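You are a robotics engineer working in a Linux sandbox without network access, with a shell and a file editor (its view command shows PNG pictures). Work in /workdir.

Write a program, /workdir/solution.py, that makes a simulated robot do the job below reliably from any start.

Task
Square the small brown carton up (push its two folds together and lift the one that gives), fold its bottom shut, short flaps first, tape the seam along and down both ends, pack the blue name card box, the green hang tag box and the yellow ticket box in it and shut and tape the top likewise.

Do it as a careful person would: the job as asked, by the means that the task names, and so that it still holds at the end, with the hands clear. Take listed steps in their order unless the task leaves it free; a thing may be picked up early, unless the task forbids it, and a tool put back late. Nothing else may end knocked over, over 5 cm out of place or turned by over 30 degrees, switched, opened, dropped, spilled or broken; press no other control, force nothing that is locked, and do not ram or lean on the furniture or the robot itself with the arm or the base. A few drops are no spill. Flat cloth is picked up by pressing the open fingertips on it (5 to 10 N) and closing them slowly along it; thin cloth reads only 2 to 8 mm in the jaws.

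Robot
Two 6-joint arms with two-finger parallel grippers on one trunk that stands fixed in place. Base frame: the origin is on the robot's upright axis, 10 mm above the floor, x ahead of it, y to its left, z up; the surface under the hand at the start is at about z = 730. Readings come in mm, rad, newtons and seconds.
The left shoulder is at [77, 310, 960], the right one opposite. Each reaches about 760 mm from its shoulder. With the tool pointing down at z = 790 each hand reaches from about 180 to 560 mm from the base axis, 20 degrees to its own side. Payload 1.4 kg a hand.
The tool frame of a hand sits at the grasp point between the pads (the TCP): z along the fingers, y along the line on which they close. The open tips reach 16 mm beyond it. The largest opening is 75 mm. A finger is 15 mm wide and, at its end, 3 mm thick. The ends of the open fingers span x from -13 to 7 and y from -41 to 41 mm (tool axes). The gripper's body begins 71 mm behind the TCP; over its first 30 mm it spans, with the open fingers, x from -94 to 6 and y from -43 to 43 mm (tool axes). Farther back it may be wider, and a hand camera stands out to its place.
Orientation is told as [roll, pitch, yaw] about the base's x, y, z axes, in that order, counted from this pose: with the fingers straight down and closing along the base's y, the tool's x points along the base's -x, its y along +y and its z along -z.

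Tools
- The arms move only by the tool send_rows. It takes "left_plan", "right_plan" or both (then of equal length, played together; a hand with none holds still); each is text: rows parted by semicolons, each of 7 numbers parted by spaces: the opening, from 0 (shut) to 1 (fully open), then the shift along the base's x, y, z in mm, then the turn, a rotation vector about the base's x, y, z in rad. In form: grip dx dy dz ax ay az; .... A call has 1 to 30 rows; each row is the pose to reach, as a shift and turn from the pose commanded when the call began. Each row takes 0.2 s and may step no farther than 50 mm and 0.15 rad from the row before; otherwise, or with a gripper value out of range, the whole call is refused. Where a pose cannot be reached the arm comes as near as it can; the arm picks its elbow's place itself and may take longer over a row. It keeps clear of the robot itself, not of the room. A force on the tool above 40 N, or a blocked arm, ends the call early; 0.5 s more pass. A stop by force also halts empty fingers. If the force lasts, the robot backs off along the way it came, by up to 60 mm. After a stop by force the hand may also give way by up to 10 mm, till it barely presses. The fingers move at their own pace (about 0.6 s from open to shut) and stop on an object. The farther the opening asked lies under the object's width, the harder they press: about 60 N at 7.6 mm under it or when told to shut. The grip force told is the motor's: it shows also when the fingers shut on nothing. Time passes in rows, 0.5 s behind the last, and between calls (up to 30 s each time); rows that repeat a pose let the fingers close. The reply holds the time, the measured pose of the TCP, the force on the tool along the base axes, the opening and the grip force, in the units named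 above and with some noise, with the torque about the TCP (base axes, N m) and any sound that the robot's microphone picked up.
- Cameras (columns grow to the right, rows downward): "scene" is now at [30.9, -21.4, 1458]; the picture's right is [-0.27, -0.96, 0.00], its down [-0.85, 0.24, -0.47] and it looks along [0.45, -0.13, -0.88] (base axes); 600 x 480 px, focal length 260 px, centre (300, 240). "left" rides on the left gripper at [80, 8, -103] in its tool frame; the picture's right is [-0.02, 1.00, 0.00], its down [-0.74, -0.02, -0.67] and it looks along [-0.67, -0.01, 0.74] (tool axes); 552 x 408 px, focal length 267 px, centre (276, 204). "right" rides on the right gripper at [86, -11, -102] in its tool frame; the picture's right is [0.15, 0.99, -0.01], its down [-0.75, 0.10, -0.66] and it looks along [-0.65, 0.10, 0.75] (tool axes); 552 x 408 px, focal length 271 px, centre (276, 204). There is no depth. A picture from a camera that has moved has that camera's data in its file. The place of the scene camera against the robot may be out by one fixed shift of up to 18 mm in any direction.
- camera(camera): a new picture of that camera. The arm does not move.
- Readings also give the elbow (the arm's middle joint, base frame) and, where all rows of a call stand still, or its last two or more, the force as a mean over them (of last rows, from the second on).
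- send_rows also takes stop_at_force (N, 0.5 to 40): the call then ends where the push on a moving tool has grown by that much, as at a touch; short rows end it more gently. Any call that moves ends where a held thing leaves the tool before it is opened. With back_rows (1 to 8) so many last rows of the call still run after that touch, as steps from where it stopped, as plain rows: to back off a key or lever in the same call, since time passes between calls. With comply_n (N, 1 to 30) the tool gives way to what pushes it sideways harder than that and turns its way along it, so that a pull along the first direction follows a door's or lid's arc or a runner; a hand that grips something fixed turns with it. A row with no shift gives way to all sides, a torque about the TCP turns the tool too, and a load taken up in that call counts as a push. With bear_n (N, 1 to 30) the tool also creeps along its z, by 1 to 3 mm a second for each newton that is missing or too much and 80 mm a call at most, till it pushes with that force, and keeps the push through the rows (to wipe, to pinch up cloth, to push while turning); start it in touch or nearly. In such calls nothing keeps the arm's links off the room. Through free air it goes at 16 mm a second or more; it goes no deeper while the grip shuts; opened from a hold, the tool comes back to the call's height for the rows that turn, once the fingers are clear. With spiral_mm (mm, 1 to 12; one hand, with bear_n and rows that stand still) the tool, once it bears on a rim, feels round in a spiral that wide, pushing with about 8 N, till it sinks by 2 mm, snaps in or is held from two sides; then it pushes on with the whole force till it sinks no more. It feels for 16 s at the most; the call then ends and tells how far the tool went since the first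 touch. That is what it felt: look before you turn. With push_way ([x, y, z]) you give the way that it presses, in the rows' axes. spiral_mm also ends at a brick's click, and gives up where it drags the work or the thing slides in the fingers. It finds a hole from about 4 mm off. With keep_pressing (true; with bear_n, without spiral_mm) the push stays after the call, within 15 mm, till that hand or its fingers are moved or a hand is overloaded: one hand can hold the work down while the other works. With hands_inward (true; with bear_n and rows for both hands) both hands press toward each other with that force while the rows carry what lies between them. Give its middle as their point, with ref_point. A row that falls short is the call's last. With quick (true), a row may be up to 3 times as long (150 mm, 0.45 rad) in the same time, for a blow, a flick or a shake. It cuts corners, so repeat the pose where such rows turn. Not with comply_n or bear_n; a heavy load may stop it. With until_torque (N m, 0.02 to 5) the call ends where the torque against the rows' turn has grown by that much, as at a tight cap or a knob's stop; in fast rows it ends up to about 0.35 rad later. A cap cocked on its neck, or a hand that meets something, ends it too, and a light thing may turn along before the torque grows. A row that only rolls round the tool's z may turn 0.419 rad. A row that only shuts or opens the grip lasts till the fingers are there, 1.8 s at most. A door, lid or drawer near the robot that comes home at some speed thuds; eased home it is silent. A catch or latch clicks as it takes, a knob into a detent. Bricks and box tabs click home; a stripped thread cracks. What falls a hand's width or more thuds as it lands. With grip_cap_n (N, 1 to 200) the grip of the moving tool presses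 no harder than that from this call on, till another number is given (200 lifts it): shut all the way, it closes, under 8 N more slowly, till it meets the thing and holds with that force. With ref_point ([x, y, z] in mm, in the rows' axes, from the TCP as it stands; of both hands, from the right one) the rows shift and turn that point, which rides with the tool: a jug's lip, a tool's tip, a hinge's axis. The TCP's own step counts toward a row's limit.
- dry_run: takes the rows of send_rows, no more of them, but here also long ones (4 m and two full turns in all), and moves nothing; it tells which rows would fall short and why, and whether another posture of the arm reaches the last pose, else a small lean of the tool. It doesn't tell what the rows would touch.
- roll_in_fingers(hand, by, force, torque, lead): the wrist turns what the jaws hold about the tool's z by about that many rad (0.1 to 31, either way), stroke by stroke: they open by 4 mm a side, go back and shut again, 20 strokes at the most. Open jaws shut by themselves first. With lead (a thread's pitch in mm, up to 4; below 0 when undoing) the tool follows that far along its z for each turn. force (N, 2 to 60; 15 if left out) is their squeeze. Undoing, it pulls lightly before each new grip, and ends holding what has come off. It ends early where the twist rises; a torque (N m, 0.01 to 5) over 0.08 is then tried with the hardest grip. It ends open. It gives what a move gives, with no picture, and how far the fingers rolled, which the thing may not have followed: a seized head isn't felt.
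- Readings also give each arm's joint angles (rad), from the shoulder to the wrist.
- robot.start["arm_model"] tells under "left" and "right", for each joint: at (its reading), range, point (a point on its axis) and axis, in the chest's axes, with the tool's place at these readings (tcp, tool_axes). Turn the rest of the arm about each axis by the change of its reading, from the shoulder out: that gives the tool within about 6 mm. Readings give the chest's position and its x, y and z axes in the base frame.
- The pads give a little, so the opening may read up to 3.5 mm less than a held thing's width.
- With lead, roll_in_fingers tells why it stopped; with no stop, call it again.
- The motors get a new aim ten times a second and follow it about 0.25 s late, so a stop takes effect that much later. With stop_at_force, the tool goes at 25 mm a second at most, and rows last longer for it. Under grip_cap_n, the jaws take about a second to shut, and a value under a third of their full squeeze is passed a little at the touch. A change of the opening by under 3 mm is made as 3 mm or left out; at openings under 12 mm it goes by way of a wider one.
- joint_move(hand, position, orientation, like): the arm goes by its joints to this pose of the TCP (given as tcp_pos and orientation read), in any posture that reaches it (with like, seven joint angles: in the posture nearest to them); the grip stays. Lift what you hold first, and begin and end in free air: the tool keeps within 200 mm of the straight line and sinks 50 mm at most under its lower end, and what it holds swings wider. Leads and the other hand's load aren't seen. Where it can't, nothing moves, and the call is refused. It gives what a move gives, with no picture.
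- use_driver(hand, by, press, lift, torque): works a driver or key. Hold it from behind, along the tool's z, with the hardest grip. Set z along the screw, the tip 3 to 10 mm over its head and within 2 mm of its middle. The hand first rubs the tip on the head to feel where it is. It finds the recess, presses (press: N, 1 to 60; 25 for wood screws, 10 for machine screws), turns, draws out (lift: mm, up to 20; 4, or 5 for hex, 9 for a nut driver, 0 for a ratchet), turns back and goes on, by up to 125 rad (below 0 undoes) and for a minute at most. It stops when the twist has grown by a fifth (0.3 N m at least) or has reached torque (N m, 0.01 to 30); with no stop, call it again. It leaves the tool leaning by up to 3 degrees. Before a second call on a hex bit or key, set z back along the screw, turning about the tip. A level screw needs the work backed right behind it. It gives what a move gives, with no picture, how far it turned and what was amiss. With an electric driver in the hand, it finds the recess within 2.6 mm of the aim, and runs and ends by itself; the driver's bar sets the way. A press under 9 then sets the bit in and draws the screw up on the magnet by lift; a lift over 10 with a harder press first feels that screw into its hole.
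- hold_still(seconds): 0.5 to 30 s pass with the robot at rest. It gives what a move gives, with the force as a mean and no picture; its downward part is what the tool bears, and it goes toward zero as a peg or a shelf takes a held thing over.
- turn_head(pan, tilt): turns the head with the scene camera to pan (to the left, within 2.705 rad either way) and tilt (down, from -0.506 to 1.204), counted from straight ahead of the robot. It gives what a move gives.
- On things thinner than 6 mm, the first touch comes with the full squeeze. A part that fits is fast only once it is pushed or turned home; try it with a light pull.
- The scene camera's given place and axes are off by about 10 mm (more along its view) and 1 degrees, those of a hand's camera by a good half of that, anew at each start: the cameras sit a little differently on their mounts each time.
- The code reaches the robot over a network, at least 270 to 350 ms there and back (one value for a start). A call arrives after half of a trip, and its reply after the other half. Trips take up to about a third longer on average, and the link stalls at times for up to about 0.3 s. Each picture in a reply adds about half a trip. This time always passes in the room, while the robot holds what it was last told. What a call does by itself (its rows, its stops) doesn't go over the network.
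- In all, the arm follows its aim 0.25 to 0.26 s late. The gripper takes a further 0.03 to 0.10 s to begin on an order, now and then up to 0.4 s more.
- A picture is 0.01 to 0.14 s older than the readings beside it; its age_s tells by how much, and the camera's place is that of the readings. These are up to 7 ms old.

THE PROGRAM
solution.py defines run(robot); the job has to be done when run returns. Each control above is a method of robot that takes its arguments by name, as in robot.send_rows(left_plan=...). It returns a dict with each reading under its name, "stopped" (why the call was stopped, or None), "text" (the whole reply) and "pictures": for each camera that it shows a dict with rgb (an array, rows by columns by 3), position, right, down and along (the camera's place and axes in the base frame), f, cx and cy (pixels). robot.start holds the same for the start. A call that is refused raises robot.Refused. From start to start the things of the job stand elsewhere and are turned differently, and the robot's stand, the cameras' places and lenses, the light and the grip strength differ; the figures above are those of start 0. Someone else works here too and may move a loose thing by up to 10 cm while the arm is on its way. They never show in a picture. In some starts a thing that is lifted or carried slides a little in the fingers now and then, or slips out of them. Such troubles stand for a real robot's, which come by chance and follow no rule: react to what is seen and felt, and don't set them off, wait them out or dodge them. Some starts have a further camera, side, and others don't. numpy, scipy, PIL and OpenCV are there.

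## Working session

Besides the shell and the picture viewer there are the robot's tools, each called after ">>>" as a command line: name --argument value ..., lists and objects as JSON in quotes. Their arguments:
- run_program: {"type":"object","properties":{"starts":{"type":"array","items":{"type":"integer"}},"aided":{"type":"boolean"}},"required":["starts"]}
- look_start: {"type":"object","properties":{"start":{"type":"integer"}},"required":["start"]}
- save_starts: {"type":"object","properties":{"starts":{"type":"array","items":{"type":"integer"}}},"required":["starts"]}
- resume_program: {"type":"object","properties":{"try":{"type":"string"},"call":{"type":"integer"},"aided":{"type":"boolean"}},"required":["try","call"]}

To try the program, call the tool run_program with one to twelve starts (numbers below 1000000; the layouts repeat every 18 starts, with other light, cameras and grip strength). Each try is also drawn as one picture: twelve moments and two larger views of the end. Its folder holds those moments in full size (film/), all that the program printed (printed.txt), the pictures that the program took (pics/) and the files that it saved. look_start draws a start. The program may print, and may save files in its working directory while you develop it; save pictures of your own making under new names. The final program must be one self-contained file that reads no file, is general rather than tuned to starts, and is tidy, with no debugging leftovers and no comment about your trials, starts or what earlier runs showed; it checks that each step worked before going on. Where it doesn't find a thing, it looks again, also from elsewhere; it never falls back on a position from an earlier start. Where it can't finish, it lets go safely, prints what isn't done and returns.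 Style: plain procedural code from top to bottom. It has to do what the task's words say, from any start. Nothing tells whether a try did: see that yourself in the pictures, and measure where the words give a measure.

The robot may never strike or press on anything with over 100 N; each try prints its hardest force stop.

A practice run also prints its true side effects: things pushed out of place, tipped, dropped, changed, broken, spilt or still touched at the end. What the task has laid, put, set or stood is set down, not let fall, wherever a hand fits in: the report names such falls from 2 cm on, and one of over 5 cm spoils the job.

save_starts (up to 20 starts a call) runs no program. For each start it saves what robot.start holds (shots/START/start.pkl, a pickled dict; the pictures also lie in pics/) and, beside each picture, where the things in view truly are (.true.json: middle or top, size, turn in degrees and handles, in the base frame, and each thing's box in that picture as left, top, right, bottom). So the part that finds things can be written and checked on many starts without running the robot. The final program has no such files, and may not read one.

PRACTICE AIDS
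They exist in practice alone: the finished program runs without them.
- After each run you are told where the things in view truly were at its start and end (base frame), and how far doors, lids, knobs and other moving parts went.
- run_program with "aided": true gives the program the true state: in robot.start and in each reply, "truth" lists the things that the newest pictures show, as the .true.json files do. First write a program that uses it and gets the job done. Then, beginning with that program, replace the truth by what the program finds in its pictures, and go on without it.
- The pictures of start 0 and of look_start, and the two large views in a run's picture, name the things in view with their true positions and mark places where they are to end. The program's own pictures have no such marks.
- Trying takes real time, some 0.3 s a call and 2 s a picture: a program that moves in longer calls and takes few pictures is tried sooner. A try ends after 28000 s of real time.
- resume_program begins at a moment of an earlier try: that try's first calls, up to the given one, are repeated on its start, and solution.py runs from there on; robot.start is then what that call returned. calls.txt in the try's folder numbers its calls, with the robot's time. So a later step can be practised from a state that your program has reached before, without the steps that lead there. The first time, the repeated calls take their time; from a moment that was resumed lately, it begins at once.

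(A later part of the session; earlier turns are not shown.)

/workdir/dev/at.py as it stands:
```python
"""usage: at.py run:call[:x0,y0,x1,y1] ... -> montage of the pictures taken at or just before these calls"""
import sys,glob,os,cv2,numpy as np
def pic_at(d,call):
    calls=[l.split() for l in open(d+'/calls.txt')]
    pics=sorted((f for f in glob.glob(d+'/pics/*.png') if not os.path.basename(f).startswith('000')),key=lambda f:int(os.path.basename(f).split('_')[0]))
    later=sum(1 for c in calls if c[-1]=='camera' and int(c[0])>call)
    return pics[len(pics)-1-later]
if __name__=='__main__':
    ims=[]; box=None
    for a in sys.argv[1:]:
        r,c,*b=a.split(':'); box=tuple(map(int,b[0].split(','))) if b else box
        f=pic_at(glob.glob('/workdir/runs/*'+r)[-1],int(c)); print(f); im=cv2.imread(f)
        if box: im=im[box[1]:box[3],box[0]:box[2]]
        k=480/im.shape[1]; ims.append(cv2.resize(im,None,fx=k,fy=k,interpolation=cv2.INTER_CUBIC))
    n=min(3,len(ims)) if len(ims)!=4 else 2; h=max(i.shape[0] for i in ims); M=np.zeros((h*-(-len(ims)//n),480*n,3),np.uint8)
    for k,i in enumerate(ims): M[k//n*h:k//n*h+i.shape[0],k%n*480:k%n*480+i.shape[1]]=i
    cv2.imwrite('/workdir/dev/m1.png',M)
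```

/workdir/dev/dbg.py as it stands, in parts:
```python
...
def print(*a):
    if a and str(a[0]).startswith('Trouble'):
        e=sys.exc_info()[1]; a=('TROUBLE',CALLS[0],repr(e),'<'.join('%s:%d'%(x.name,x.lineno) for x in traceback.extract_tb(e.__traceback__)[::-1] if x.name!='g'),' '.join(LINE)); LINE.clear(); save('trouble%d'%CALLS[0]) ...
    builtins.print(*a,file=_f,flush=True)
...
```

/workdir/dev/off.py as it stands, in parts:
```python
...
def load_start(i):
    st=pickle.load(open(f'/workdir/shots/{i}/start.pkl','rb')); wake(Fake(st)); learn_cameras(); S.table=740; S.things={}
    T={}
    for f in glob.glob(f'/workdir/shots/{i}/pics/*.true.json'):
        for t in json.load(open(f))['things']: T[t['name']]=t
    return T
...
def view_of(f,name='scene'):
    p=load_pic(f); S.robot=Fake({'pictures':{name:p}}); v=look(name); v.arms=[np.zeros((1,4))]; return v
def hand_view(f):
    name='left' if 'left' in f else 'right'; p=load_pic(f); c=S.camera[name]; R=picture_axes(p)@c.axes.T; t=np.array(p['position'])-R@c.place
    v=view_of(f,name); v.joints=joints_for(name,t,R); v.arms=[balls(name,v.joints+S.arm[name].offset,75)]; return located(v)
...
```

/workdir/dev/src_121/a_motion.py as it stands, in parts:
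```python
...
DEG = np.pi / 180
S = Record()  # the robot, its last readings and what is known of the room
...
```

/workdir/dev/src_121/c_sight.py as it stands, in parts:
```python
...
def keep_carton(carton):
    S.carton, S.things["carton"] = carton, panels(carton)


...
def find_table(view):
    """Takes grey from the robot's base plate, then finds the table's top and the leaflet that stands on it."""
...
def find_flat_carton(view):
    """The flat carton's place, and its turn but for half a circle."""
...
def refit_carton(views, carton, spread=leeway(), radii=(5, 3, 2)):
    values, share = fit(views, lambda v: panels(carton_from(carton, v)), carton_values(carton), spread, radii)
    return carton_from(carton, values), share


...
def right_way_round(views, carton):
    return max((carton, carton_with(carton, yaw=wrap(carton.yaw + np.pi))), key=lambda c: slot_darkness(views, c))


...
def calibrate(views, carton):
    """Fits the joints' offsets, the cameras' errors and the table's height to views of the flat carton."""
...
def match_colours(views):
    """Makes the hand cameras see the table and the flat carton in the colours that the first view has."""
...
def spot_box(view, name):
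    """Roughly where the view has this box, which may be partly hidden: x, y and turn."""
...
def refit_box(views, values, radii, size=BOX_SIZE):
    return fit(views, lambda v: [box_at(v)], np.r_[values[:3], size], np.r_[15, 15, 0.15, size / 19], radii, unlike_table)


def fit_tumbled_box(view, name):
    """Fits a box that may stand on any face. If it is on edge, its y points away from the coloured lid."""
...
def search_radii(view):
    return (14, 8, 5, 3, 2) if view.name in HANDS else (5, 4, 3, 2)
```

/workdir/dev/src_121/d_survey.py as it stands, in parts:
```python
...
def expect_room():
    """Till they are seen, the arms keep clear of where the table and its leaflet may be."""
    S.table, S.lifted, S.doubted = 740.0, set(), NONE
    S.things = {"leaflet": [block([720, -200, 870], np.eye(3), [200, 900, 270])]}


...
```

>>> run_program --starts '[179,180,181,183,185,189,190,192,194,195,197,204]'

```text
start 179: the program ran to its end; ended at 1696 s after 674 calls; force stops 0; side effects: none; picture: runs/121_start179/film.png
truly, at the start (base frame, mm): small brown carton middle [407.0, -169.0, 738.0], turned -98.0 degrees; blue name card box middle [386.0, 140.0, 753.0], turned 155.0 degrees; small brown carton inside top [368.0, -164.0, 810.0], turned -98.0 degrees; green hang tag box middle [501.0, 28.0, 753.0], turned -119.0 degrees; yellow ticket box middle [602.0, 83.0, 753.0], turned 127.0 degrees; small brown carton left bottom flap middle [336.0, -118.0, 744.0], turned to 0.0 degrees (shut 90.0, open 0.0); small brown carton front bottom flap middle [326.0, -157.0, 738.0], turned to 0.0 degrees (shut 90.0, open 0.0); small brown carton left wall middle [413.0, -130.0, 744.0], turned to 2.0 degrees (shut 90.0, open 0.0); small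 brown carton back bottom flap middle [306.0, -296.0, 747.0], turned to 0.0 degrees (shut 90.0, open 0.0); small brown carton left top flap middle [489.0, -141.0, 744.0], turned to 0.0 degrees (shut 90.0, open 0.0); small brown carton back wall middle [386.0, -308.0, 747.0], turned to 178.0 degrees (shut 90.0, open 0.0); small brown carton front top flap middle [487.0, -181.0, 738.0], turned to 0.0 degrees (shut 90.0, open 0.0); small brown carton back top flap middle [467.0, -320.0, 747.0], turned to 0.0 degrees (shut 90.0, open 0.0)
truly, at the end (base frame, mm): small brown carton middle [427.0, 119.0, 783.0], turned -6.0 degrees; blue name card box middle [425.0, 87.0, 760.0], turned 174.0 degrees; small brown carton inside top [420.0, 47.0, 744.0], turned -6.0 degrees; green hang tag box middle [412.0, 13.0, 760.0], turned -6.0 degrees; yellow ticket box middle [420.0, 36.0, 792.0], turned -96.0 degrees; red tape gun middle [473.0, -584.0, 765.0], turned 49.0 degrees
truly, parts that move: small brown carton left bottom flap turns from 90 (shut) to 0 (open) degrees: 0 at the start, 0 to 159.4 on the way, 89.7 at the end; small brown carton front bottom flap turns from 90 (shut) to 0 (open) degrees: 0 at the start, -3.9 to 90.3 on the way, 90 at the end; small brown carton left wall turns from 90 (shut) to 0 (open) degrees: 2 at the start, 2 to 135 on the way, 88.6 at the end; small brown carton back bottom flap turns from 90 (shut) to 0 (open) degrees: 0 at the start, -3.4 to 90.4 on the way, 90 at the end; small brown carton left top flap turns from 90 (shut) to 0 (open) degrees: 0 at the start, -2.1 to 156.2 on the way, 90 at the end; small brown carton back wall turns from 90 (shut) to 0 (open) degrees: 178 at the start, 45 to 178 on the way, 91.4 at the end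; small brown carton front top flap turns from 90 (shut) to 0 (open) degrees: 0 at the start, -0.3 to 90.4 on the way, 90.4 at the end; small brown carton back top flap turns from 90 (shut) to 0 (open) degrees: 0 at the start, -2.2 to 90.3 on the way, 90.3 at the end
The carton is packed, and taped at the bottom and the top.

start 180: the program ran to its end; ended at 1920 s after 759 calls; force stops 0; side effects: none; picture: runs/121_start180/film.png
truly, at the start (base frame, mm): small brown carton middle [400.0, -184.0, 732.0], turned -114.0 degrees; blue name card box middle [371.0, 41.0, 749.0], turned -133.0 degrees; small brown carton inside top [364.0, -168.0, 804.0], turned -114.0 degrees; green hang tag box middle [456.0, 264.0, 749.0], turned -3.0 degrees; yellow ticket box middle [503.0, 59.0, 749.0], turned 29.0 degrees; small brown carton left bottom flap middle [345.0, -116.0, 738.0], turned to 0.0 degrees (shut 90.0, open 0.0); small brown carton front bottom flap middle [326.0, -151.0, 732.0], turned to 0.0 degrees (shut 90.0, open 0.0); small brown carton left wall middle [416.0, -147.0, 738.0], turned to 2.0 degrees (shut 90.0, open 0.0); small brown carton back bottom flap middle [270.0, -280.0, 741.0], turned to 0.0 degrees (shut 90.0, open 0.0); small brown carton back wall middle [345.0, -312.0, 741.0], turned to 178.0 degrees (shut 90.0, open 0.0); small brown carton left top flap middle [487.0, -178.0, 738.0], turned to 0.0 degrees (shut 90.0, open 0.0); small brown carton front top flap middle [475.0, -216.0, 732.0], turned to 0.0 degrees (shut 90.0, open 0.0); small brown carton back top flap middle [419.0, -345.0, 741.0], turned to 0.0 degrees (shut 90.0, open 0.0)
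truly, at the end (base frame, mm): small brown carton middle [455.0, 137.0, 777.0], turned -7.0 degrees; blue name card box middle [446.0, 104.0, 756.0], turned -6.0 degrees; green hang tag box middle [435.0, 34.0, 754.0], turned -6.0 degrees; yellow ticket box middle [444.0, 50.0, 792.0], turned 81.0 degrees; red tape gun middle [548.0, -559.0, 759.0], turned -6.0 degrees
truly, parts that move: small brown carton left bottom flap turns from 90 (shut) to 0 (open) degrees: 0 at the start, 0 to 155.8 on the way, 89.7 at the end; small brown carton front bottom flap turns from 90 (shut) to 0 (open) degrees: 0 at the start, -0.8 to 90.3 on the way, 90 at the end; small brown carton left wall turns from 90 (shut) to 0 (open) degrees: 2 at the start, 2 to 135 on the way, 90.4 at the end; small brown carton back bottom flap turns from 90 (shut) to 0 (open) degrees: 0 at the start, -1.2 to 90.4 on the way, 90 at the end; small brown carton back wall turns from 90 (shut) to 0 (open) degrees: 178 at the start, 45 to 178 on the way, 89.6 at the end; small brown carton left top flap turns from 90 (shut) to 0 (open) degrees: 0 at the start, -1.7 to 128.7 on the way, 90.5 at the end; small brown carton front top flap turns from 90 (shut) to 0 (open) degrees: 0 at the start, -1.9 to 90.4 on the way, 90.4 at the end; small brown carton back top flap turns from 90 (shut) to 0 (open) degrees: 0 at the start, -2 to 90.4 on the way, 90.3 at the end
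Trouble with taping the bottom: the tape gun has slipped out of the hand
Trouble with taping the top: the tape gun has slipped out of the hand
The carton is packed, and taped at the bottom and the top.

start 181: the program ran to its end; ended at 1803 s after 712 calls; force stops 0; side effects: none; picture: runs/121_start181/film.png
truly, at the start (base frame, mm): small brown carton middle [417.0, -110.0, 733.0], turned -74.0 degrees; blue name card box middle [674.0, 186.0, 747.0], turned -142.0 degrees; small brown carton inside top [379.0, -122.0, 805.0], turned -74.0 degrees; green hang tag box middle [417.0, 88.0, 747.0], turned -115.0 degrees; yellow ticket box middle [682.0, 11.0, 747.0], turned 146.0 degrees; small brown carton front bottom flap middle [339.0, -134.0, 733.0], turned to 0.0 degrees (shut 90.0, open 0.0); small brown carton back bottom flap middle [378.0, -268.0, 742.0], turned to 0.0 degrees (shut 90.0, open 0.0); small brown carton left bottom flap middle [331.0, -94.0, 740.0], turned to 0.0 degrees (shut 90.0, open 0.0); small brown carton back wall middle [456.0, -245.0, 742.0], turned to 178.0 degrees (shut 90.0, open 0.0); small brown carton left wall middle [405.0, -72.0, 740.0], turned to 2.0 degrees (shut 90.0, open 0.0); small brown carton front top flap middle [495.0, -87.0, 733.0], turned to 0.0 degrees (shut 90.0, open 0.0); small brown carton left top flap middle [480.0, -50.0, 740.0], turned to 0.0 degrees (shut 90.0, open 0.0); small brown carton back top flap middle [534.0, -222.0, 742.0], turned to 0.0 degrees (shut 90.0, open 0.0)
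truly, at the end (base frame, mm): small brown carton middle [465.0, 126.0, 779.0], turned -13.0 degrees; blue name card box middle [459.0, 96.0, 755.0], turned 167.0 degrees; small brown carton inside top [449.0, 56.0, 739.0], turned -13.0 degrees; green hang tag box middle [445.0, 24.0, 755.0], turned -11.0 degrees; yellow ticket box middle [448.0, 46.0, 786.0], turned -103.0 degrees
truly, parts that move: small brown carton front bottom flap turns from 90 (shut) to 0 (open) degrees: 0 at the start, -4.4 to 90.4 on the way, 90 at the end; small brown carton back bottom flap turns from 90 (shut) to 0 (open) degrees: 0 at the start, -4.2 to 90.4 on the way, 90.2 at the end; small brown carton left bottom flap turns from 90 (shut) to 0 (open) degrees: 0 at the start, 0 to 158.1 on the way, 89.7 at the end; small brown carton back wall turns from 90 (shut) to 0 (open) degrees: 178 at the start, 45 to 178 on the way, 91.8 at the end; small brown carton left wall turns from 90 (shut) to 0 (open) degrees: 2 at the start, 2 to 135 on the way, 88.2 at the end; small brown carton front top flap turns from 90 (shut) to 0 (open) degrees: 0 at the start, -1.5 to 90.4 on the way, 90.4 at the end; small brown carton left top flap turns from 90 (shut) to 0 (open) degrees: 0 at the start, -1.9 to 156 on the way, 90 at the end; small brown carton back top flap turns from 90 (shut) to 0 (open) degrees: 0 at the start, -1.5 to 90.4 on the way, 90.3 at the end
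The carton is packed, and taped at the bottom and the top.

start 183: the program ran to its end; ended at 1880 s after 733 calls; force stops 0; side effects: none; picture: runs/121_start183/film.png
truly, at the start (base frame, mm): small brown carton middle [438.0, -61.0, 740.0], turned 18.0 degrees; blue name card box middle [524.0, 152.0, 756.0], turned 93.0 degrees; small brown carton inside top [450.0, -98.0, 812.0], turned 18.0 degrees; green hang tag box middle [353.0, 124.0, 756.0], turned 104.0 degrees; yellow ticket box middle [678.0, 163.0, 756.0], turned -123.0 degrees; small brown carton front top flap middle [413.0, 17.0, 740.0], turned to 0.0 degrees (shut 90.0, open 0.0); small brown carton left top flap middle [376.0, 1.0, 747.0], turned to 0.0 degrees (shut 90.0, open 0.0); small brown carton left wall middle [400.0, -73.0, 747.0], turned to 2.0 degrees (shut 90.0, open 0.0); small brown carton left bottom flap middle [423.0, -147.0, 747.0], turned to 0.0 degrees (shut 90.0, open 0.0); small brown carton back top flap middle [546.0, 60.0, 749.0], turned to 0.0 degrees (shut 90.0, open 0.0); small brown carton front bottom flap middle [463.0, -138.0, 740.0], turned to 0.0 degrees (shut 90.0, open 0.0); small brown carton back wall middle [571.0, -18.0, 749.0], turned to 178.0 degrees (shut 90.0, open 0.0); small brown carton back bottom flap middle [596.0, -95.0, 749.0], turned to 0.0 degrees (shut 90.0, open 0.0)
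truly, at the end (base frame, mm): small brown carton middle [444.0, 135.0, 786.0], turned -7.0 degrees; blue name card box middle [442.0, 104.0, 763.0], turned 173.0 degrees; small brown carton inside top [435.0, 63.0, 746.0], turned -7.0 degrees; green hang tag box middle [429.0, 32.0, 763.0], turned 173.0 degrees; yellow ticket box middle [436.0, 53.0, 798.0], turned -97.0 degrees; red tape gun middle [577.0, -464.0, 767.0], turned -23.0 degrees
truly, parts that move: small brown carton front top flap turns from 90 (shut) to 0 (open) degrees: 0 at the start, -0.8 to 90.4 on the way, 90.3 at the end; small brown carton left top flap turns from 90 (shut) to 0 (open) degrees: 0 at the start, -1.7 to 154.7 on the way, 90 at the end; small brown carton left wall turns from 90 (shut) to 0 (open) degrees: 2 at the start, 2 to 135 on the way, 88.2 at the end; small brown carton left bottom flap turns from 90 (shut) to 0 (open) degrees: 0 at the start, 0 to 156.8 on the way, 89.7 at the end; small brown carton back top flap turns from 90 (shut) to 0 (open) degrees: 0 at the start, -2 to 90.3 on the way, 90.3 at the end; small brown carton front bottom flap turns from 90 (shut) to 0 (open) degrees: 0 at the start, -2.9 to 90.3 on the way, 90.1 at the end; small brown carton back wall turns from 90 (shut) to 0 (open) degrees: 178 at the start, 45 to 178 on the way, 91.8 at the end; small brown carton back bottom flap turns from 90 (shut) to 0 (open) degrees: 0 at the start, -3.1 to 90.4 on the way, 90.2 at the end
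The carton is packed, and taped at the bottom and the top.

start 185: the program ran to its end; ended at 1655 s after 667 calls; force stops 0; side effects: none; picture: runs/121_start185/film.png
truly, at the start (base frame, mm): small brown carton middle [422.0, -135.0, 738.0], turned -49.0 degrees; blue name card box middle [534.0, 209.0, 753.0], turned 8.0 degrees; small brown carton inside top [392.0, -161.0, 810.0], turned -49.0 degrees; green hang tag box middle [350.0, 74.0, 753.0], turned -4.0 degrees; yellow ticket box middle [378.0, 202.0, 753.0], turned 178.0 degrees; small brown carton left bottom flap middle [337.0, -155.0, 744.0], turned to 0.0 degrees (shut 90.0, open 0.0); small brown carton left wall middle [396.0, -105.0, 744.0], turned to 2.0 degrees (shut 90.0, open 0.0); small brown carton front bottom flap middle [360.0, -188.0, 738.0], turned to 0.0 degrees (shut 90.0, open 0.0); small brown carton left top flap middle [454.0, -54.0, 744.0], turned to 0.0 degrees (shut 90.0, open 0.0); small brown carton front top flap middle [483.0, -82.0, 738.0], turned to 0.0 degrees (shut 90.0, open 0.0); small brown carton back bottom flap middle [451.0, -294.0, 747.0], turned to 0.0 degrees (shut 90.0, open 0.0); small brown carton back wall middle [513.0, -241.0, 747.0], turned to 178.0 degrees (shut 90.0, open 0.0); small brown carton back top flap middle [575.0, -188.0, 747.0], turned to 0.0 degrees (shut 90.0, open 0.0)
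truly, at the end (base frame, mm): small brown carton middle [452.0, 115.0, 784.0], turned -7.0 degrees; blue name card box middle [450.0, 83.0, 760.0], turned -7.0 degrees; small brown carton inside top [444.0, 44.0, 744.0], turned -7.0 degrees; green hang tag box middle [438.0, 10.0, 760.0], turned -6.0 degrees; yellow ticket box middle [442.0, 33.0, 793.0], turned -97.0 degrees; red tape gun middle [464.0, -505.0, 765.0], turned -39.0 degrees
truly, parts that move: small brown carton left bottom flap turns from 90 (shut) to 0 (open) degrees: 0 at the start, 0 to 157.5 on the way, 89.7 at the end; small brown carton left wall turns from 90 (shut) to 0 (open) degrees: 2 at the start, 2 to 135 on the way, 88.5 at the end; small brown carton front bottom flap turns from 90 (shut) to 0 (open) degrees: 0 at the start, -2.4 to 90.3 on the way, 90 at the end; small brown carton left top flap turns from 90 (shut) to 0 (open) degrees: 0 at the start, -2.4 to 155 on the way, 90 at the end; small brown carton front top flap turns from 90 (shut) to 0 (open) degrees: 0 at the start, -2.5 to 90.4 on the way, 90.4 at the end; small brown carton back bottom flap turns from 90 (shut) to 0 (open) degrees: 0 at the start, -2.6 to 90.4 on the way, 90.2 at the end; small brown carton back wall turns from 90 (shut) to 0 (open) degrees: 178 at the start, 45 to 178 on the way, 91.5 at the end; small brown carton back top flap turns from 90 (shut) to 0 (open) degrees: 0 at the start, -2.2 to 90.3 on the way, 90.3 at the end
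The carton is packed, and taped at the bottom and the top.

start 189: the program ran to its end; ended at 1884 s after 737 calls; force stops 0; side effects: none; picture: runs/121_start189/film.png
truly, at the start (base frame, mm): blue name card box middle [612.0, -72.0, 754.0], turned -65.0 degrees; small brown carton inside top [341.0, -234.0, 809.0], turned -93.0 degrees; green hang tag box middle [375.0, -29.0, 754.0], turned -94.0 degrees; yellow ticket box middle [490.0, -11.0, 754.0], turned -97.0 degrees; small brown carton front bottom flap middle [300.0, -232.0, 737.0], turned to 0.0 degrees (shut 90.0, open 0.0); small brown carton back bottom flap middle [292.0, -371.0, 746.0], turned to 0.0 degrees (shut 90.0, open 0.0); small brown carton left bottom flap middle [306.0, -192.0, 744.0], turned to 0.0 degrees (shut 90.0, open 0.0); small brown carton back wall middle [373.0, -376.0, 746.0], turned to 178.0 degrees (shut 90.0, open 0.0); small brown carton left wall middle [383.0, -196.0, 744.0], turned to 2.0 degrees (shut 90.0, open 0.0); small brown carton front top flap middle [462.0, -240.0, 737.0], turned to 0.0 degrees (shut 90.0, open 0.0); small brown carton left top flap middle [460.0, -200.0, 744.0], turned to 0.0 degrees (shut 90.0, open 0.0); small brown carton back top flap middle [454.0, -380.0, 746.0], turned to 0.0 degrees (shut 90.0, open 0.0); pink sample pad middle [483.0, 763.0, 751.0], turned -96.0 degrees; purple sample pad middle [564.0, 754.0, 751.0], turned -96.0 degrees; pad rest middle [605.0, 750.0, 742.0], turned -96.0 degrees
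truly, at the end (base frame, mm): small brown carton middle [452.0, 119.0, 783.0], turned -5.0 degrees; blue name card box middle [450.0, 89.0, 761.0], turned -5.0 degrees; small brown carton inside top [445.0, 48.0, 743.0], turned -5.0 degrees; green hang tag box middle [440.0, 17.0, 759.0], turned -5.0 degrees; yellow ticket box middle [448.0, 31.0, 797.0], turned 84.0 degrees
truly, parts that move: small brown carton front bottom flap turns from 90 (shut) to 0 (open) degrees: 0 at the start, -4.5 to 90.3 on the way, 90 at the end; small brown carton back bottom flap turns from 90 (shut) to 0 (open) degrees: 0 at the start, -4.6 to 90.4 on the way, 90 at the end; small brown carton left bottom flap turns from 90 (shut) to 0 (open) degrees: 0 at the start, 0 to 159.6 on the way, 89.8 at the end; small brown carton back wall turns from 90 (shut) to 0 (open) degrees: 178 at the start, 45 to 178 on the way, 92.2 at the end; small brown carton left wall turns from 90 (shut) to 0 (open) degrees: 2 at the start, 2 to 135 on the way, 87.8 at the end; small brown carton front top flap turns from 90 (shut) to 0 (open) degrees: 0 at the start, -1.7 to 90.4 on the way, 90.3 at the end; small brown carton left top flap turns from 90 (shut) to 0 (open) degrees: 0 at the start, -5.2 to 154.4 on the way, 90.2 at the end; small brown carton back top flap turns from 90 (shut) to 0 (open) degrees: 0 at the start, -2.2 to 90.4 on the way, 90.3 at the end
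The carton is packed, and taped at the bottom and the top.

start 190: the program ran to its end; ended at 1822 s after 687 calls; force stops 0; side effects: none; picture: runs/121_start190/film.png
truly, at the start (base frame, mm): blue name card box middle [427.0, 174.0, 753.0], turned -113.0 degrees; small brown carton inside top [425.0, -19.0, 808.0], turned 164.0 degrees; green hang tag box middle [230.0, 212.0, 753.0], turned 32.0 degrees; yellow ticket box middle [344.0, 302.0, 753.0], turned -26.0 degrees; small brown carton back top flap middle [258.0, -98.0, 745.0], turned to 0.0 degrees (shut 90.0, open 0.0); small brown carton back wall middle [280.0, -19.0, 745.0], turned to 178.0 degrees (shut 90.0, open 0.0); small brown carton front top flap middle [393.0, -135.0, 737.0], turned to 0.0 degrees (shut 90.0, open 0.0); small brown carton left top flap middle [433.0, -142.0, 743.0], turned to 0.0 degrees (shut 90.0, open 0.0); small brown carton left wall middle [453.0, -68.0, 743.0], turned to 2.0 degrees (shut 90.0, open 0.0); small brown carton back bottom flap middle [302.0, 59.0, 745.0], turned to 0.0 degrees (shut 90.0, open 0.0); small brown carton front bottom flap middle [437.0, 21.0, 737.0], turned to 0.0 degrees (shut 90.0, open 0.0); small brown carton left bottom flap middle [474.0, 7.0, 743.0], turned to 0.0 degrees (shut 90.0, open 0.0); leaflet middle [693.0, 11.0, 868.0], turned -83.0 degrees
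truly, at the end (base frame, mm): small brown carton middle [452.0, 4.0, 782.0], turned -27.0 degrees; blue name card box middle [434.0, -25.0, 760.0], turned -28.0 degrees; small brown carton inside top [419.0, -60.0, 743.0], turned -27.0 degrees; green hang tag box middle [399.0, -88.0, 759.0], turned -28.0 degrees; yellow ticket box middle [411.0, -72.0, 796.0], turned 62.0 degrees; red tape gun middle [452.0, -443.0, 764.0], turned -60.0 degrees
truly, parts that move: small brown carton back top flap turns from 90 (shut) to 0 (open) degrees: 0 at the start, -1.5 to 90.3 on the way, 90.3 at the end; small brown carton back wall turns from 90 (shut) to 0 (open) degrees: 178 at the start, 45 to 178 on the way, 90.2 at the end; small brown carton front top flap turns from 90 (shut) to 0 (open) degrees: 0 at the start, -2.6 to 90.4 on the way, 90.3 at the end; small brown carton left top flap turns from 90 (shut) to 0 (open) degrees: 0 at the start, -1.6 to 156.1 on the way, 90 at the end; small brown carton left wall turns from 90 (shut) to 0 (open) degrees: 2 at the start, 2 to 135 on the way, 89.8 at the end; small brown carton back bottom flap turns from 90 (shut) to 0 (open) degrees: 0 at the start, -3.5 to 90.4 on the way, 90 at the end; small brown carton front bottom flap turns from 90 (shut) to 0 (open) degrees: 0 at the start, -3.2 to 90.3 on the way, 90 at the end; small brown carton left bottom flap turns from 90 (shut) to 0 (open) degrees: 0 at the start, 0 to 156.5 on the way, 89.7 at the end
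The carton is packed, and taped at the bottom and the top.

start 192: the program ran to its end; ended at 1787 s after 667 calls; force stops 0; side effects: none; picture: runs/121_start192/film.png
truly, at the start (base frame, mm): blue name card box middle [439.0, -74.0, 749.0], turned 99.0 degrees; small brown carton inside top [398.0, -257.0, 806.0], turned -97.0 degrees; green hang tag box middle [573.0, 32.0, 749.0], turned -12.0 degrees; yellow ticket box middle [445.0, 60.0, 749.0], turned 146.0 degrees; small brown carton left bottom flap middle [365.0, -213.0, 740.0], turned to 0.0 degrees (shut 90.0, open 0.0); small brown carton front bottom flap middle [356.0, -252.0, 734.0], turned to 0.0 degrees (shut 90.0, open 0.0); small brown carton left wall middle [442.0, -223.0, 740.0], turned to 2.0 degrees (shut 90.0, open 0.0); small brown carton back bottom flap middle [339.0, -391.0, 743.0], turned to 0.0 degrees (shut 90.0, open 0.0); small brown carton back wall middle [419.0, -401.0, 743.0], turned to 178.0 degrees (shut 90.0, open 0.0); small brown carton left top flap middle [519.0, -232.0, 740.0], turned to 0.0 degrees (shut 90.0, open 0.0); small brown carton front top flap middle [517.0, -273.0, 734.0], turned to 0.0 degrees (shut 90.0, open 0.0); small brown carton back top flap middle [500.0, -411.0, 743.0], turned to 0.0 degrees (shut 90.0, open 0.0); purple sample pad middle [402.0, 792.0, 748.0], turned -94.0 degrees; leaflet middle [703.0, -302.0, 865.0], turned -92.0 degrees; pad rest middle [443.0, 789.0, 739.0], turned -94.0 degrees; green sample pad middle [485.0, 786.0, 748.0], turned -94.0 degrees
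truly, at the end (base frame, mm): small brown carton middle [436.0, 115.0, 780.0], turned -8.0 degrees; blue name card box middle [431.0, 84.0, 756.0], turned 173.0 degrees; small brown carton inside top [427.0, 44.0, 740.0], turned -8.0 degrees; green hang tag box middle [424.0, 12.0, 756.0], turned -8.0 degrees; yellow ticket box middle [426.0, 32.0, 788.0], turned -98.0 degrees; red tape gun middle [364.0, -611.0, 761.0], turned 35.0 degrees
truly, parts that move: small brown carton left bottom flap turns from 90 (shut) to 0 (open) degrees: 0 at the start, 0 to 156.9 on the way, 89.8 at the end; small brown carton front bottom flap turns from 90 (shut) to 0 (open) degrees: 0 at the start, -3.5 to 90.3 on the way, 90 at the end; small brown carton left wall turns from 90 (shut) to 0 (open) degrees: 2 at the start, 2 to 135 on the way, 88.3 at the end; small brown carton back bottom flap turns from 90 (shut) to 0 (open) degrees: 0 at the start, -3.7 to 90.4 on the way, 90 at the end; small brown carton back wall turns from 90 (shut) to 0 (open) degrees: 178 at the start, 45 to 178 on the way, 91.7 at the end; small brown carton left top flap turns from 90 (shut) to 0 (open) degrees: 0 at the start, -1.9 to 154.6 on the way, 90 at the end; small brown carton front top flap turns from 90 (shut) to 0 (open) degrees: 0 at the start, -1.9 to 90.4 on the way, 90.4 at the end; small brown carton back top flap turns from 90 (shut) to 0 (open) degrees: 0 at the start, -2.4 to 90.3 on the way, 90.3 at the end
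The carton is packed, and taped at the bottom and the top.

start 194: the program ran to its end; ended at 1913 s after 644 calls; force stops 0; side effects: none; picture: runs/121_start194/film.png
truly, at the start (base frame, mm): blue name card box middle [530.0, -48.0, 767.0], turned 75.0 degrees; small brown carton inside top [495.0, -238.0, 822.0], turned -115.0 degrees; green hang tag box middle [654.0, 31.0, 767.0], turned -136.0 degrees; yellow ticket box middle [401.0, 11.0, 767.0], turned 100.0 degrees; small brown carton back bottom flap middle [399.0, -348.0, 759.0], turned to 0.0 degrees (shut 90.0, open 0.0); small brown carton front bottom flap middle [458.0, -220.0, 750.0], turned to 0.0 degrees (shut 90.0, open 0.0); small brown carton left bottom flap middle [478.0, -186.0, 756.0], turned to 0.0 degrees (shut 90.0, open 0.0); small brown carton back wall middle [473.0, -381.0, 759.0], turned to 178.0 degrees (shut 90.0, open 0.0); small brown carton left wall middle [548.0, -218.0, 756.0], turned to 2.0 degrees (shut 90.0, open 0.0); small brown carton back top flap middle [547.0, -415.0, 759.0], turned to 0.0 degrees (shut 90.0, open 0.0); small brown carton front top flap middle [605.0, -288.0, 750.0], turned to 0.0 degrees (shut 90.0, open 0.0); small brown carton left top flap middle [619.0, -250.0, 756.0], turned to 0.0 degrees (shut 90.0, open 0.0)
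truly, at the end (base frame, mm): small brown carton middle [489.0, 12.0, 796.0], turned -93.0 degrees; blue name card box middle [450.0, 16.0, 774.0], turned 86.0 degrees; green hang tag box middle [523.0, 250.0, 776.0], turned -141.0 degrees; yellow ticket box middle [386.0, 324.0, 767.0], turned -175.0 degrees; small brown carton left top flap middle [424.0, 125.0, 873.0], turned to 1.1 degrees (shut 90.0, open 0.0)
truly, parts that move: small brown carton back bottom flap turns from 90 (shut) to 0 (open) degrees: 0 at the start, -4.3 to 90.4 on the way, 90.2 at the end; small brown carton front bottom flap turns from 90 (shut) to 0 (open) degrees: 0 at the start, -5 to 90.3 on the way, 90.2 at the end; small brown carton left bottom flap turns from 90 (shut) to 0 (open) degrees: 0 at the start, 0 to 157.5 on the way, 89.9 at the end; small brown carton back wall turns from 90 (shut) to 0 (open) degrees: 178 at the start, 45 to 178 on the way, 92.3 at the end; small brown carton left wall turns from 90 (shut) to 0 (open) degrees: 2 at the start, 2 to 135 on the way, 87.7 at the end; small brown carton back top flap turns from 90 (shut) to 0 (open) degrees: 0 at the start, -0.5 to 3.9 on the way, 0.9 at the end; small brown carton front top flap turns from 90 (shut) to 0 (open) degrees: 0 at the start, -2.7 to 4.9 on the way, 0.2 at the end; small brown carton left top flap turns from 90 (shut) to 0 (open) degrees: 0 at the start, -1.8 to 5.3 on the way, 1.1 at the end
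Trouble with packing the green hang tag box: the green hang tag box does not get into the carton
Trouble with packing the green hang tag box: the green hang tag box does not get into the carton
Trouble with packing the green hang tag box: the green hang tag box does not get into the carton
Trouble with packing the green hang tag box: the green hang tag box does not get into the carton
Not done: packing the green hang tag box, packing the yellow ticket box, folding the short top flaps, folding the long top flaps, taping the top, putting the tape gun back

start 195: the program ran to its end; ended at 1687 s after 660 calls; force stops 0; side effects: none; picture: runs/121_start195/film.png
truly, at the start (base frame, mm): small brown carton middle [428.0, -238.0, 743.0], turned -18.0 degrees; blue name card box middle [346.0, 56.0, 758.0], turned 31.0 degrees; small brown carton inside top [416.0, -276.0, 815.0], turned -18.0 degrees; green hang tag box middle [474.0, -10.0, 758.0], turned -110.0 degrees; yellow ticket box middle [631.0, -115.0, 758.0], turned 129.0 degrees; small brown carton left bottom flap middle [367.0, -300.0, 749.0], turned to 0.0 degrees (shut 90.0, open 0.0); small brown carton left wall middle [390.0, -226.0, 749.0], turned to 2.0 degrees (shut 90.0, open 0.0); small brown carton front bottom flap middle [404.0, -316.0, 743.0], turned to 0.0 degrees (shut 90.0, open 0.0); small brown carton left top flap middle [413.0, -152.0, 749.0], turned to 0.0 degrees (shut 90.0, open 0.0); small brown carton front top flap middle [453.0, -160.0, 743.0], turned to 0.0 degrees (shut 90.0, open 0.0); small brown carton back bottom flap middle [537.0, -358.0, 752.0], turned to 0.0 degrees (shut 90.0, open 0.0); small brown carton back wall middle [562.0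, -280.0, 752.0], turned to 178.0 degrees (shut 90.0, open 0.0); small brown carton back top flap middle [586.0, -203.0, 752.0], turned to 0.0 degrees (shut 90.0, open 0.0)
truly, at the end (base frame, mm): small brown carton middle [446.0, 126.0, 789.0], turned -8.0 degrees; blue name card box middle [441.0, 95.0, 765.0], turned 172.0 degrees; small brown carton inside top [436.0, 55.0, 749.0], turned -8.0 degrees; green hang tag box middle [429.0, 22.0, 765.0], turned -8.0 degrees; yellow ticket box middle [436.0, 45.0, 799.0], turned -99.0 degrees; red tape gun middle [439.0, -611.0, 770.0], turned -28.0 degrees
truly, parts that move: small brown carton left bottom flap turns from 90 (shut) to 0 (open) degrees: 0 at the start, 0 to 159.5 on the way, 89.7 at the end; small brown carton left wall turns from 90 (shut) to 0 (open) degrees: 2 at the start, 2 to 135 on the way, 87.6 at the end; small brown carton front bottom flap turns from 90 (shut) to 0 (open) degrees: 0 at the start, -3.8 to 90.3 on the way, 90 at the end; small brown carton left top flap turns from 90 (shut) to 0 (open) degrees: 0 at the start, -1.9 to 152.6 on the way, 90 at the end; small brown carton front top flap turns from 90 (shut) to 0 (open) degrees: 0 at the start, -2.6 to 90.4 on the way, 90.4 at the end; small brown carton back bottom flap turns from 90 (shut) to 0 (open) degrees: 0 at the start, -3.4 to 90.4 on the way, 90.2 at the end; small brown carton back wall turns from 90 (shut) to 0 (open) degrees: 178 at the start, 45 to 178 on the way, 92.4 at the end; small brown carton back top flap turns from 90 (shut) to 0 (open) degrees: 0 at the start, -1.6 to 90.3 on the way, 90.3 at the end
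The carton is packed, and taped at the bottom and the top.

start 197: the program ran to its end; ended at 1933 s after 766 calls; force stops 0; side effects: none; picture: runs/121_start197/film.png
truly, at the start (base frame, mm): small brown carton middle [407.0, -169.0, 738.0], turned -98.0 degrees; blue name card box middle [386.0, 140.0, 753.0], turned 155.0 degrees; small brown carton inside top [368.0, -164.0, 810.0], turned -98.0 degrees; green hang tag box middle [501.0, 28.0, 753.0], turned -119.0 degrees; yellow ticket box middle [602.0, 82.0, 753.0], turned 127.0 degrees; small brown carton left bottom flap middle [336.0, -118.0, 744.0], turned to 0.0 degrees (shut 90.0, open 0.0); small brown carton front bottom flap middle [326.0, -157.0, 738.0], turned to 0.0 degrees (shut 90.0, open 0.0); small brown carton left wall middle [413.0, -130.0, 744.0], turned to 2.0 degrees (shut 90.0, open 0.0); small brown carton back bottom flap middle [306.0, -296.0, 747.0], turned to 0.0 degrees (shut 90.0, open 0.0); small brown carton back wall middle [386.0, -308.0, 747.0], turned to 178.0 degrees (shut 90.0, open 0.0); small brown carton left top flap middle [489.0, -141.0, 744.0], turned to 0.0 degrees (shut 90.0, open 0.0); small brown carton front top flap middle [487.0, -181.0, 738.0], turned to 0.0 degrees (shut 90.0, open 0.0); small brown carton back top flap middle [467.0, -320.0, 747.0], turned to 0.0 degrees (shut 90.0, open 0.0); leaflet middle [720.0, -277.0, 869.0], turned -111.0 degrees
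truly, at the end (base frame, mm): small brown carton middle [439.0, 124.0, 783.0], turned -5.0 degrees; blue name card box middle [438.0, 93.0, 760.0], turned 176.0 degrees; small brown carton inside top [433.0, 53.0, 744.0], turned -5.0 degrees; green hang tag box middle [431.0, 20.0, 760.0], turned -5.0 degrees; yellow ticket box middle [435.0, 42.0, 792.0], turned -95.0 degrees; red tape gun middle [473.0, -586.0, 765.0], turned 47.0 degrees
truly, parts that move: small brown carton left bottom flap turns from 90 (shut) to 0 (open) degrees: 0 at the start, 0 to 159.4 on the way, 89.7 at the end; small brown carton front bottom flap turns from 90 (shut) to 0 (open) degrees: 0 at the start, -3.8 to 90.3 on the way, 90 at the end; small brown carton left wall turns from 90 (shut) to 0 (open) degrees: 2 at the start, 2 to 135 on the way, 88.3 at the end; small brown carton back bottom flap turns from 90 (shut) to 0 (open) degrees: 0 at the start, -3.4 to 90.4 on the way, 90 at the end; small brown carton back wall turns from 90 (shut) to 0 (open) degrees: 178 at the start, 45 to 178 on the way, 91.7 at the end; small brown carton left top flap turns from 90 (shut) to 0 (open) degrees: 0 at the start, -2 to 155.2 on the way, 90.1 at the end; small brown carton front top flap turns from 90 (shut) to 0 (open) degrees: 0 at the start, -1.4 to 90.4 on the way, 90.4 at the end; small brown carton back top flap turns from 90 (shut) to 0 (open) degrees: 0 at the start, -2.6 to 90.3 on the way, 90.3 at the end
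The carton is packed, and taped at the bottom and the top.

start 204: the program ran to its end; ended at 1613 s after 657 calls; force stops 0; side effects: none; picture: runs/121_start204/film.png
truly, at the start (base frame, mm): small brown carton middle [353.0, -149.0, 744.0], turned -83.0 degrees; blue name card box middle [452.0, 46.0, 760.0], turned -81.0 degrees; small brown carton inside top [314.0, -153.0, 816.0], turned -83.0 degrees; green hang tag box middle [290.0, 114.0, 760.0], turned 148.0 degrees; yellow ticket box middle [610.0, 116.0, 760.0], turned 1.0 degrees; small brown carton left bottom flap middle [271.0, -118.0, 750.0], turned to 0.0 degrees (shut 90.0, open 0.0); small brown carton front bottom flap middle [272.0, -159.0, 744.0], turned to 0.0 degrees (shut 90.0, open 0.0); small brown carton left wall middle [348.0, -109.0, 750.0], turned to 2.0 degrees (shut 90.0, open 0.0); small brown carton back bottom flap middle [290.0, -298.0, 753.0], turned to 0.0 degrees (shut 90.0, open 0.0); small brown carton back wall middle [371.0, -287.0, 753.0], turned to 178.0 degrees (shut 90.0, open 0.0); small brown carton left top flap middle [425.0, -99.0, 750.0], turned to 0.0 degrees (shut 90.0, open 0.0); small brown carton front top flap middle [434.0, -138.0, 744.0], turned to 0.0 degrees (shut 90.0, open 0.0); small brown carton back top flap middle [451.0, -277.0, 753.0], turned to 0.0 degrees (shut 90.0, open 0.0)
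truly, at the end (base frame, mm): small brown carton middle [450.0, 169.0, 790.0], turned -7.0 degrees; blue name card box middle [446.0, 138.0, 767.0], turned -7.0 degrees; green hang tag box middle [441.0, 65.0, 767.0], turned 172.0 degrees; yellow ticket box middle [442.0, 87.0, 801.0], turned 83.0 degrees; red tape gun middle [344.0, -601.0, 771.0], turned 72.0 degrees; small brown carton left top flap middle [369.0, 107.0, 831.0], turned to 90.1 degrees (shut 90.0, open 0.0); small brown carton front top flap middle [446.0, 133.0, 835.0], turned to 90.4 degrees (shut 90.0, open 0.0)
truly, parts that move: small brown carton left bottom flap turns from 90 (shut) to 0 (open) degrees: 0 at the start, 0 to 159 on the way, 89.7 at the end; small brown carton front bottom flap turns from 90 (shut) to 0 (open) degrees: 0 at the start, -3.3 to 90.3 on the way, 90 at the end; small brown carton left wall turns from 90 (shut) to 0 (open) degrees: 2 at the start, 2 to 135 on the way, 88 at the end; small brown carton back bottom flap turns from 90 (shut) to 0 (open) degrees: 0 at the start, -2.9 to 90.4 on the way, 90 at the end; small brown carton back wall turns from 90 (shut) to 0 (open) degrees: 178 at the start, 45 to 178 on the way, 92 at the end; small brown carton left top flap turns from 90 (shut) to 0 (open) degrees: 0 at the start, -1.8 to 155.5 on the way, 90.1 at the end; small brown carton front top flap turns from 90 (shut) to 0 (open) degrees: 0 at the start, -1.4 to 90.4 on the way, 90.4 at the end; small brown carton back top flap turns from 90 (shut) to 0 (open) degrees: 0 at the start, -1.7 to 90.4 on the way, 90.3 at the end
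The carton is packed, and taped at the bottom and the top.
```

```bash
cd /workdir; cat > dev/cl.py <<'E'
"""usage: cl.py run from to -> compact list of calls"""
import glob,os,sys
sys.path.insert(0,'/workdir/dev'); from at import pic_at
d=glob.glob('/workdir/runs/*'+sys.argv[1])[-1]; a,b=map(int,sys.argv[2:4])
calls=[l.split() for l in open(d+'/calls.txt')]
print(''.join(' %s:%s%s'%(c[0],c[1].split('.')[0],os.path.basename(pic_at(d,int(c[0]))).split('_')[1][0]) if c[-1]=='camera' else {'s':'.','j':'J','t':'T'}.get(c[-1][0],'?') for c in calls if a<=int(c[0])<=b))
E
python3 dev/cl.py 121_start194 340 644
```

```text
. 341:868s 342:869s 343:870s.... 348:893s....... 356:931s.. 359:942s....... 367:963s. 369:968l. 371:971l.. 374:980l. 376:984l. 378:991l........ 387:1012l. 389:1016l.. 392:1025l. 394:1031s. 396:1039l. 398:1046l....... 406:1066s......... 416:1098l. 418:1101l.. 421:1110l.. 424:1122r........ 433:1151l.... 438:1171l...... 445:1193l...... 452:1213l....... 460:1238l.... 465:1256l... 469:1273l...... 476:1295l.... 481:1315l. 483:1322l.... 488:1333s 489:1334s. 491:1351l. 493:1358l. 495:1366l. 497:1374l. 499:1382l. 501:1389l. 503:1397l. 505:1405l. 507:1413l. 509:1421l. 511:1428l. 513:1436l. 515:1444l. 517:1452l. 519:1459l. 521:1467l. 523:1475l. 525:1482l. 527:1490l. 529:1498l.... 534:1508s 535:1509s. 537:1525l. 539:1533l. 541:1540l. 543:1548l. 545:1556l. 547:1564l. 549:1571l. 551:1579l. 553:1587l. 555:1595l. 557:1602l. 559:1610l. 561:1618l. 563:1625l. 565:1633l. 567:1641l. 569:1648l. 571:1656l. 573:1664l. 575:1672l.... 580:1683s 581:1683s. 583:1699l. 585:1707l. 587:1715l. 589:1722l. 591:1730l. 593:1737l. 595:1745l. 597:1753l. 599:1760l. 601:1768l. 603:1776l. 605:1784l. 607:1792l. 609:1799l. 611:1807l. 613:1815l. 615:1823l. 617:1830l. 619:1838l. 621:1846l..... 627:1861r.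 629:1875r............. 643:1901r.
```

```bash
cd /workdir && python3 dev/at.py 121_start194:{398,406,421,433,445,465,481,491,493} > /tmp/p.txt; python3 - <<'E'
import cv2
im=cv2.imread('/workdir/dev/m1.png'); cv2.imwrite('/workdir/dev/m1.png',cv2.resize(im,None,fx=.8,fy=.8,interpolation=cv2.INTER_AREA))
E
```

```text
(no output)
```

View /workdir/dev/m1.png

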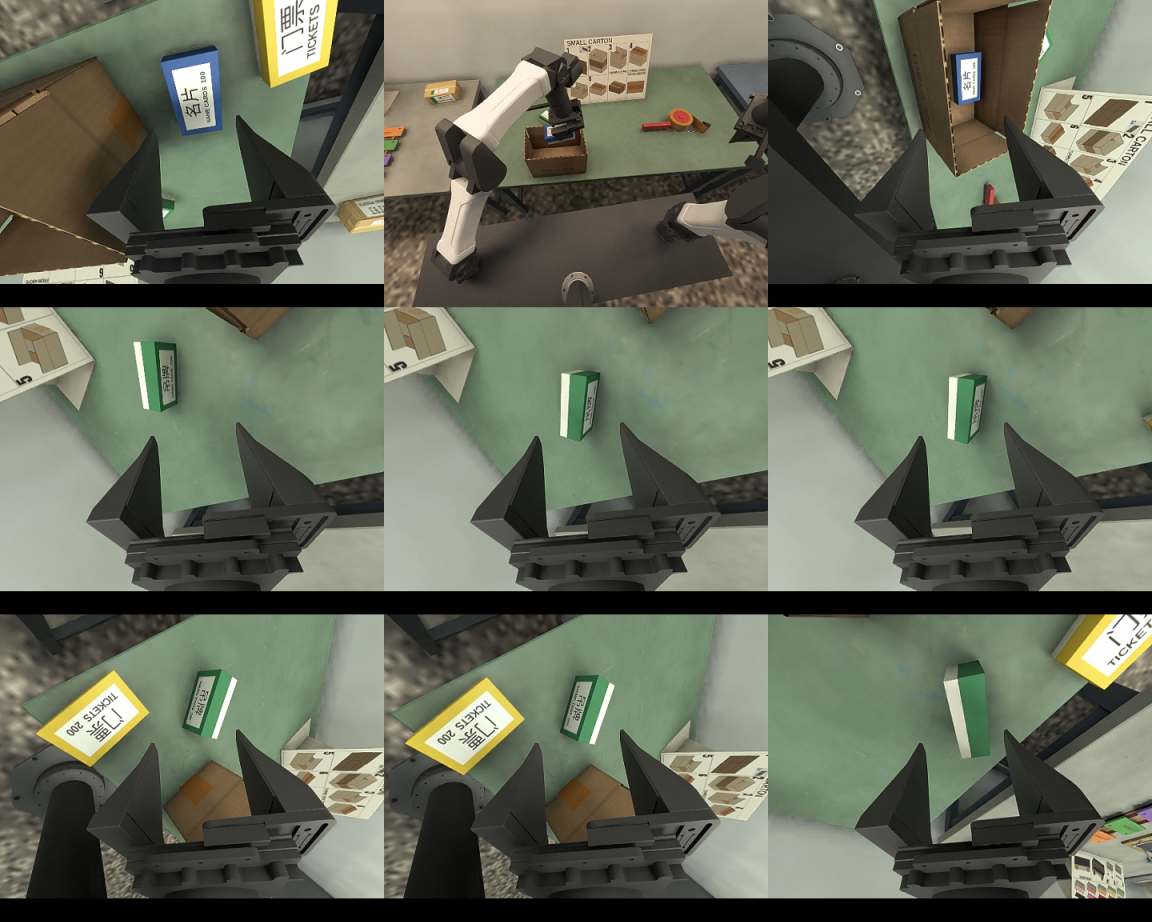

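>>> save_starts --starts '[194]'

```text
shots/194: start.pkl, pics/000_scene.true.json, pics/000_right.true.json, pics/000_left.true.json
```

```bash
cd /workdir && sed -n '/^def fit_tumbled_box/,/^# ---/p' src/c_sight.py; cat > dev/recal.py <<'E'
"""recal(run): calibration of a final-build run, redone from its pictures"""
exec(open('/workdir/dev/off.py').read())
import os; sys.path.insert(0,'/workdir/dev'); from at import pic_at
def recal(d):
    f=d+'/recal.pkl'; load_start(int(d.split('start')[1]))
    if os.path.exists(f): vars(S).update(pickle.load(open(f,'rb'))); return
    expect_room(); pics=sorted(glob.glob(d+'/pics/*.png'),key=lambda f:int(os.path.basename(f).split('_')[0]))[3:]
    V=[view_of(pics[0])]; find_table(V[0]); c=right_way_round(V,refit_carton(V,find_flat_carton(V[0]),radii=(8,5,3,2))[0]); keep_carton(c)
    V+=[hand_view(p) for p in pics[1:15] if 'scene' not in p]; print('cal',calibrate(V,c),S.table); match_colours(V); find_table(view_of(pics[16]))
    pickle.dump({k:v for k,v in vars(S).items() if k!='robot'},open(f,'wb'))
E
cat > dev/t_edge.py <<'E'
exec(open('/workdir/dev/recal.py').read())
d='runs/121_start194'; recal(d); n='green hang tag box'; S.carton.place=np.array([420,15,0.])
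for c in (424,433,438,445,452,460,465,469,476,481,483,491,493):
    v=hand_view(pic_at(d,c)); r=spot_box(v,n); o=[c,v.name[0]]
    if r is not None: x,s=refit_box([v],r,search_radii(v)); o+=['flat',np.r_[x[:2],x[2]/DEG,x[3:]].round().astype(int),'%.2f'%s]
    x,s=fit_tumbled_box(v,n)
    if x is not None: o+=['any',np.r_[x[:2],x[2]/DEG,x[3:]].round().astype(int),'%.2f'%s]
    print(*o)
E
time python3 dev/t_edge.py
```

```text
def fit_tumbled_box(view, name):
    """Fits a box that may stand on any face. If it is on edge, its y points away from the coloured lid."""
    top = top_view(view, S.table + 35)
    amount = ndimage.gaussian_filter(1.0 * lid_colour(top, name), 8)
    if amount.max() < 0.15:
        return None, 0
    place = MAP[np.unravel_index(amount.argmax(), amount.shape)]
    values, share = max((refit_box([view], np.r_[place, yaw * DEG], (30, 22, 16, 10, 6, 4, 3, 2), BOX_SIZE[order])
                         for order in ([0, 1, 2], [0, 2, 1], [1, 2, 0]) for yaw in range(0, 180, 20)),
                        key=lambda found: found[1])
    box = box_at(values)
    halves = box.middle + np.array([[[x, y, box.half[2]] for x in range(-20, 21, 5)] for y in (-9, 9)]) @ box.R.T
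    values[2] += np.pi * BOX_COLOURS[name](colours(sample(view.rgb, project(view, halves)))).sum(1).argmax()
    return values, share


# ---------------------------------------------------------------- the tape gun
cal 0.5650969529085873 744.8564697845142
424 r
433 l flat [543  70 107  97  57  34] 0.02
438 l
445 l
452 l
460 l
465 l
469 l
476 l
481 l
483 l
491 l
493 l
real	0m10.156s
user	0m11.186s
sys	0m0.076s
```

```bash
cd /workdir && ls runs/121_start194/pics/*.png | head -24 | xargs -n1 basename | tr '\n' ' ' | sed 's/.png//g'; rm runs/121_start194/recal.pkl; python3 - <<'E'
s=open('dev/recal.py').read()
s=s.replace("    V+=[hand_view(p) for p in pics[1:15] if 'scene' not in p]","    k=next(i for i in range(1,30) if 'scene' in pics[i]); V+=[hand_view(p) for p in pics[1:k]]").replace("pics[16]","pics[k+1]")
open('dev/recal.py','w').write(s)
E
python3 dev/t_edge.py
```

```text
000_left 000_right 000_scene 005_scene 008_left 010_left 014_left 016_left 023_right 025_right 028_right 031_right 034_right 036_right 039_right 041_scene 042_scene 043_scene 046_right 052_left 055_left 068_scene 072_left 079_scene cal 0.5650969529085873 744.8564697845142
424 r flat [656  37  45  91  57  34] 0.90 any [655  36  44  91  57  34] 0.88
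433 l flat [629  64  44 101  55  34] 0.75 any [619  69 224  92  34  56] 0.98
438 l any [584 179 223  92  35  58] 0.93
445 l any [615 147 223  92  35  58] 0.90
452 l flat [651 109  42 101  55  34] 0.70 any [645 117 222  92  34  56] 0.95
460 l any [562 195 223  97  34  58] 0.78
465 l any [592 170 224  92  35  58] 0.91
469 l flat [641 134  43  99  57  35] 0.43 any [626 136 223  92  35  57] 0.88
476 l flat [558 197  40 101  53  34] 0.72 any [556 206 220  92  35  57] 0.98
481 l flat [519 243  39  95  57  34] 0.72 any [513 253 219  93  34  56] 0.98
483 l any [517 253 219  92  35  57] 0.90
491 l flat [522 246  39  99  56  34] 0.65 any [512 253 219  92  34  56] 0.98
493 l any [519 254 219  97  35  58] 0.83
```

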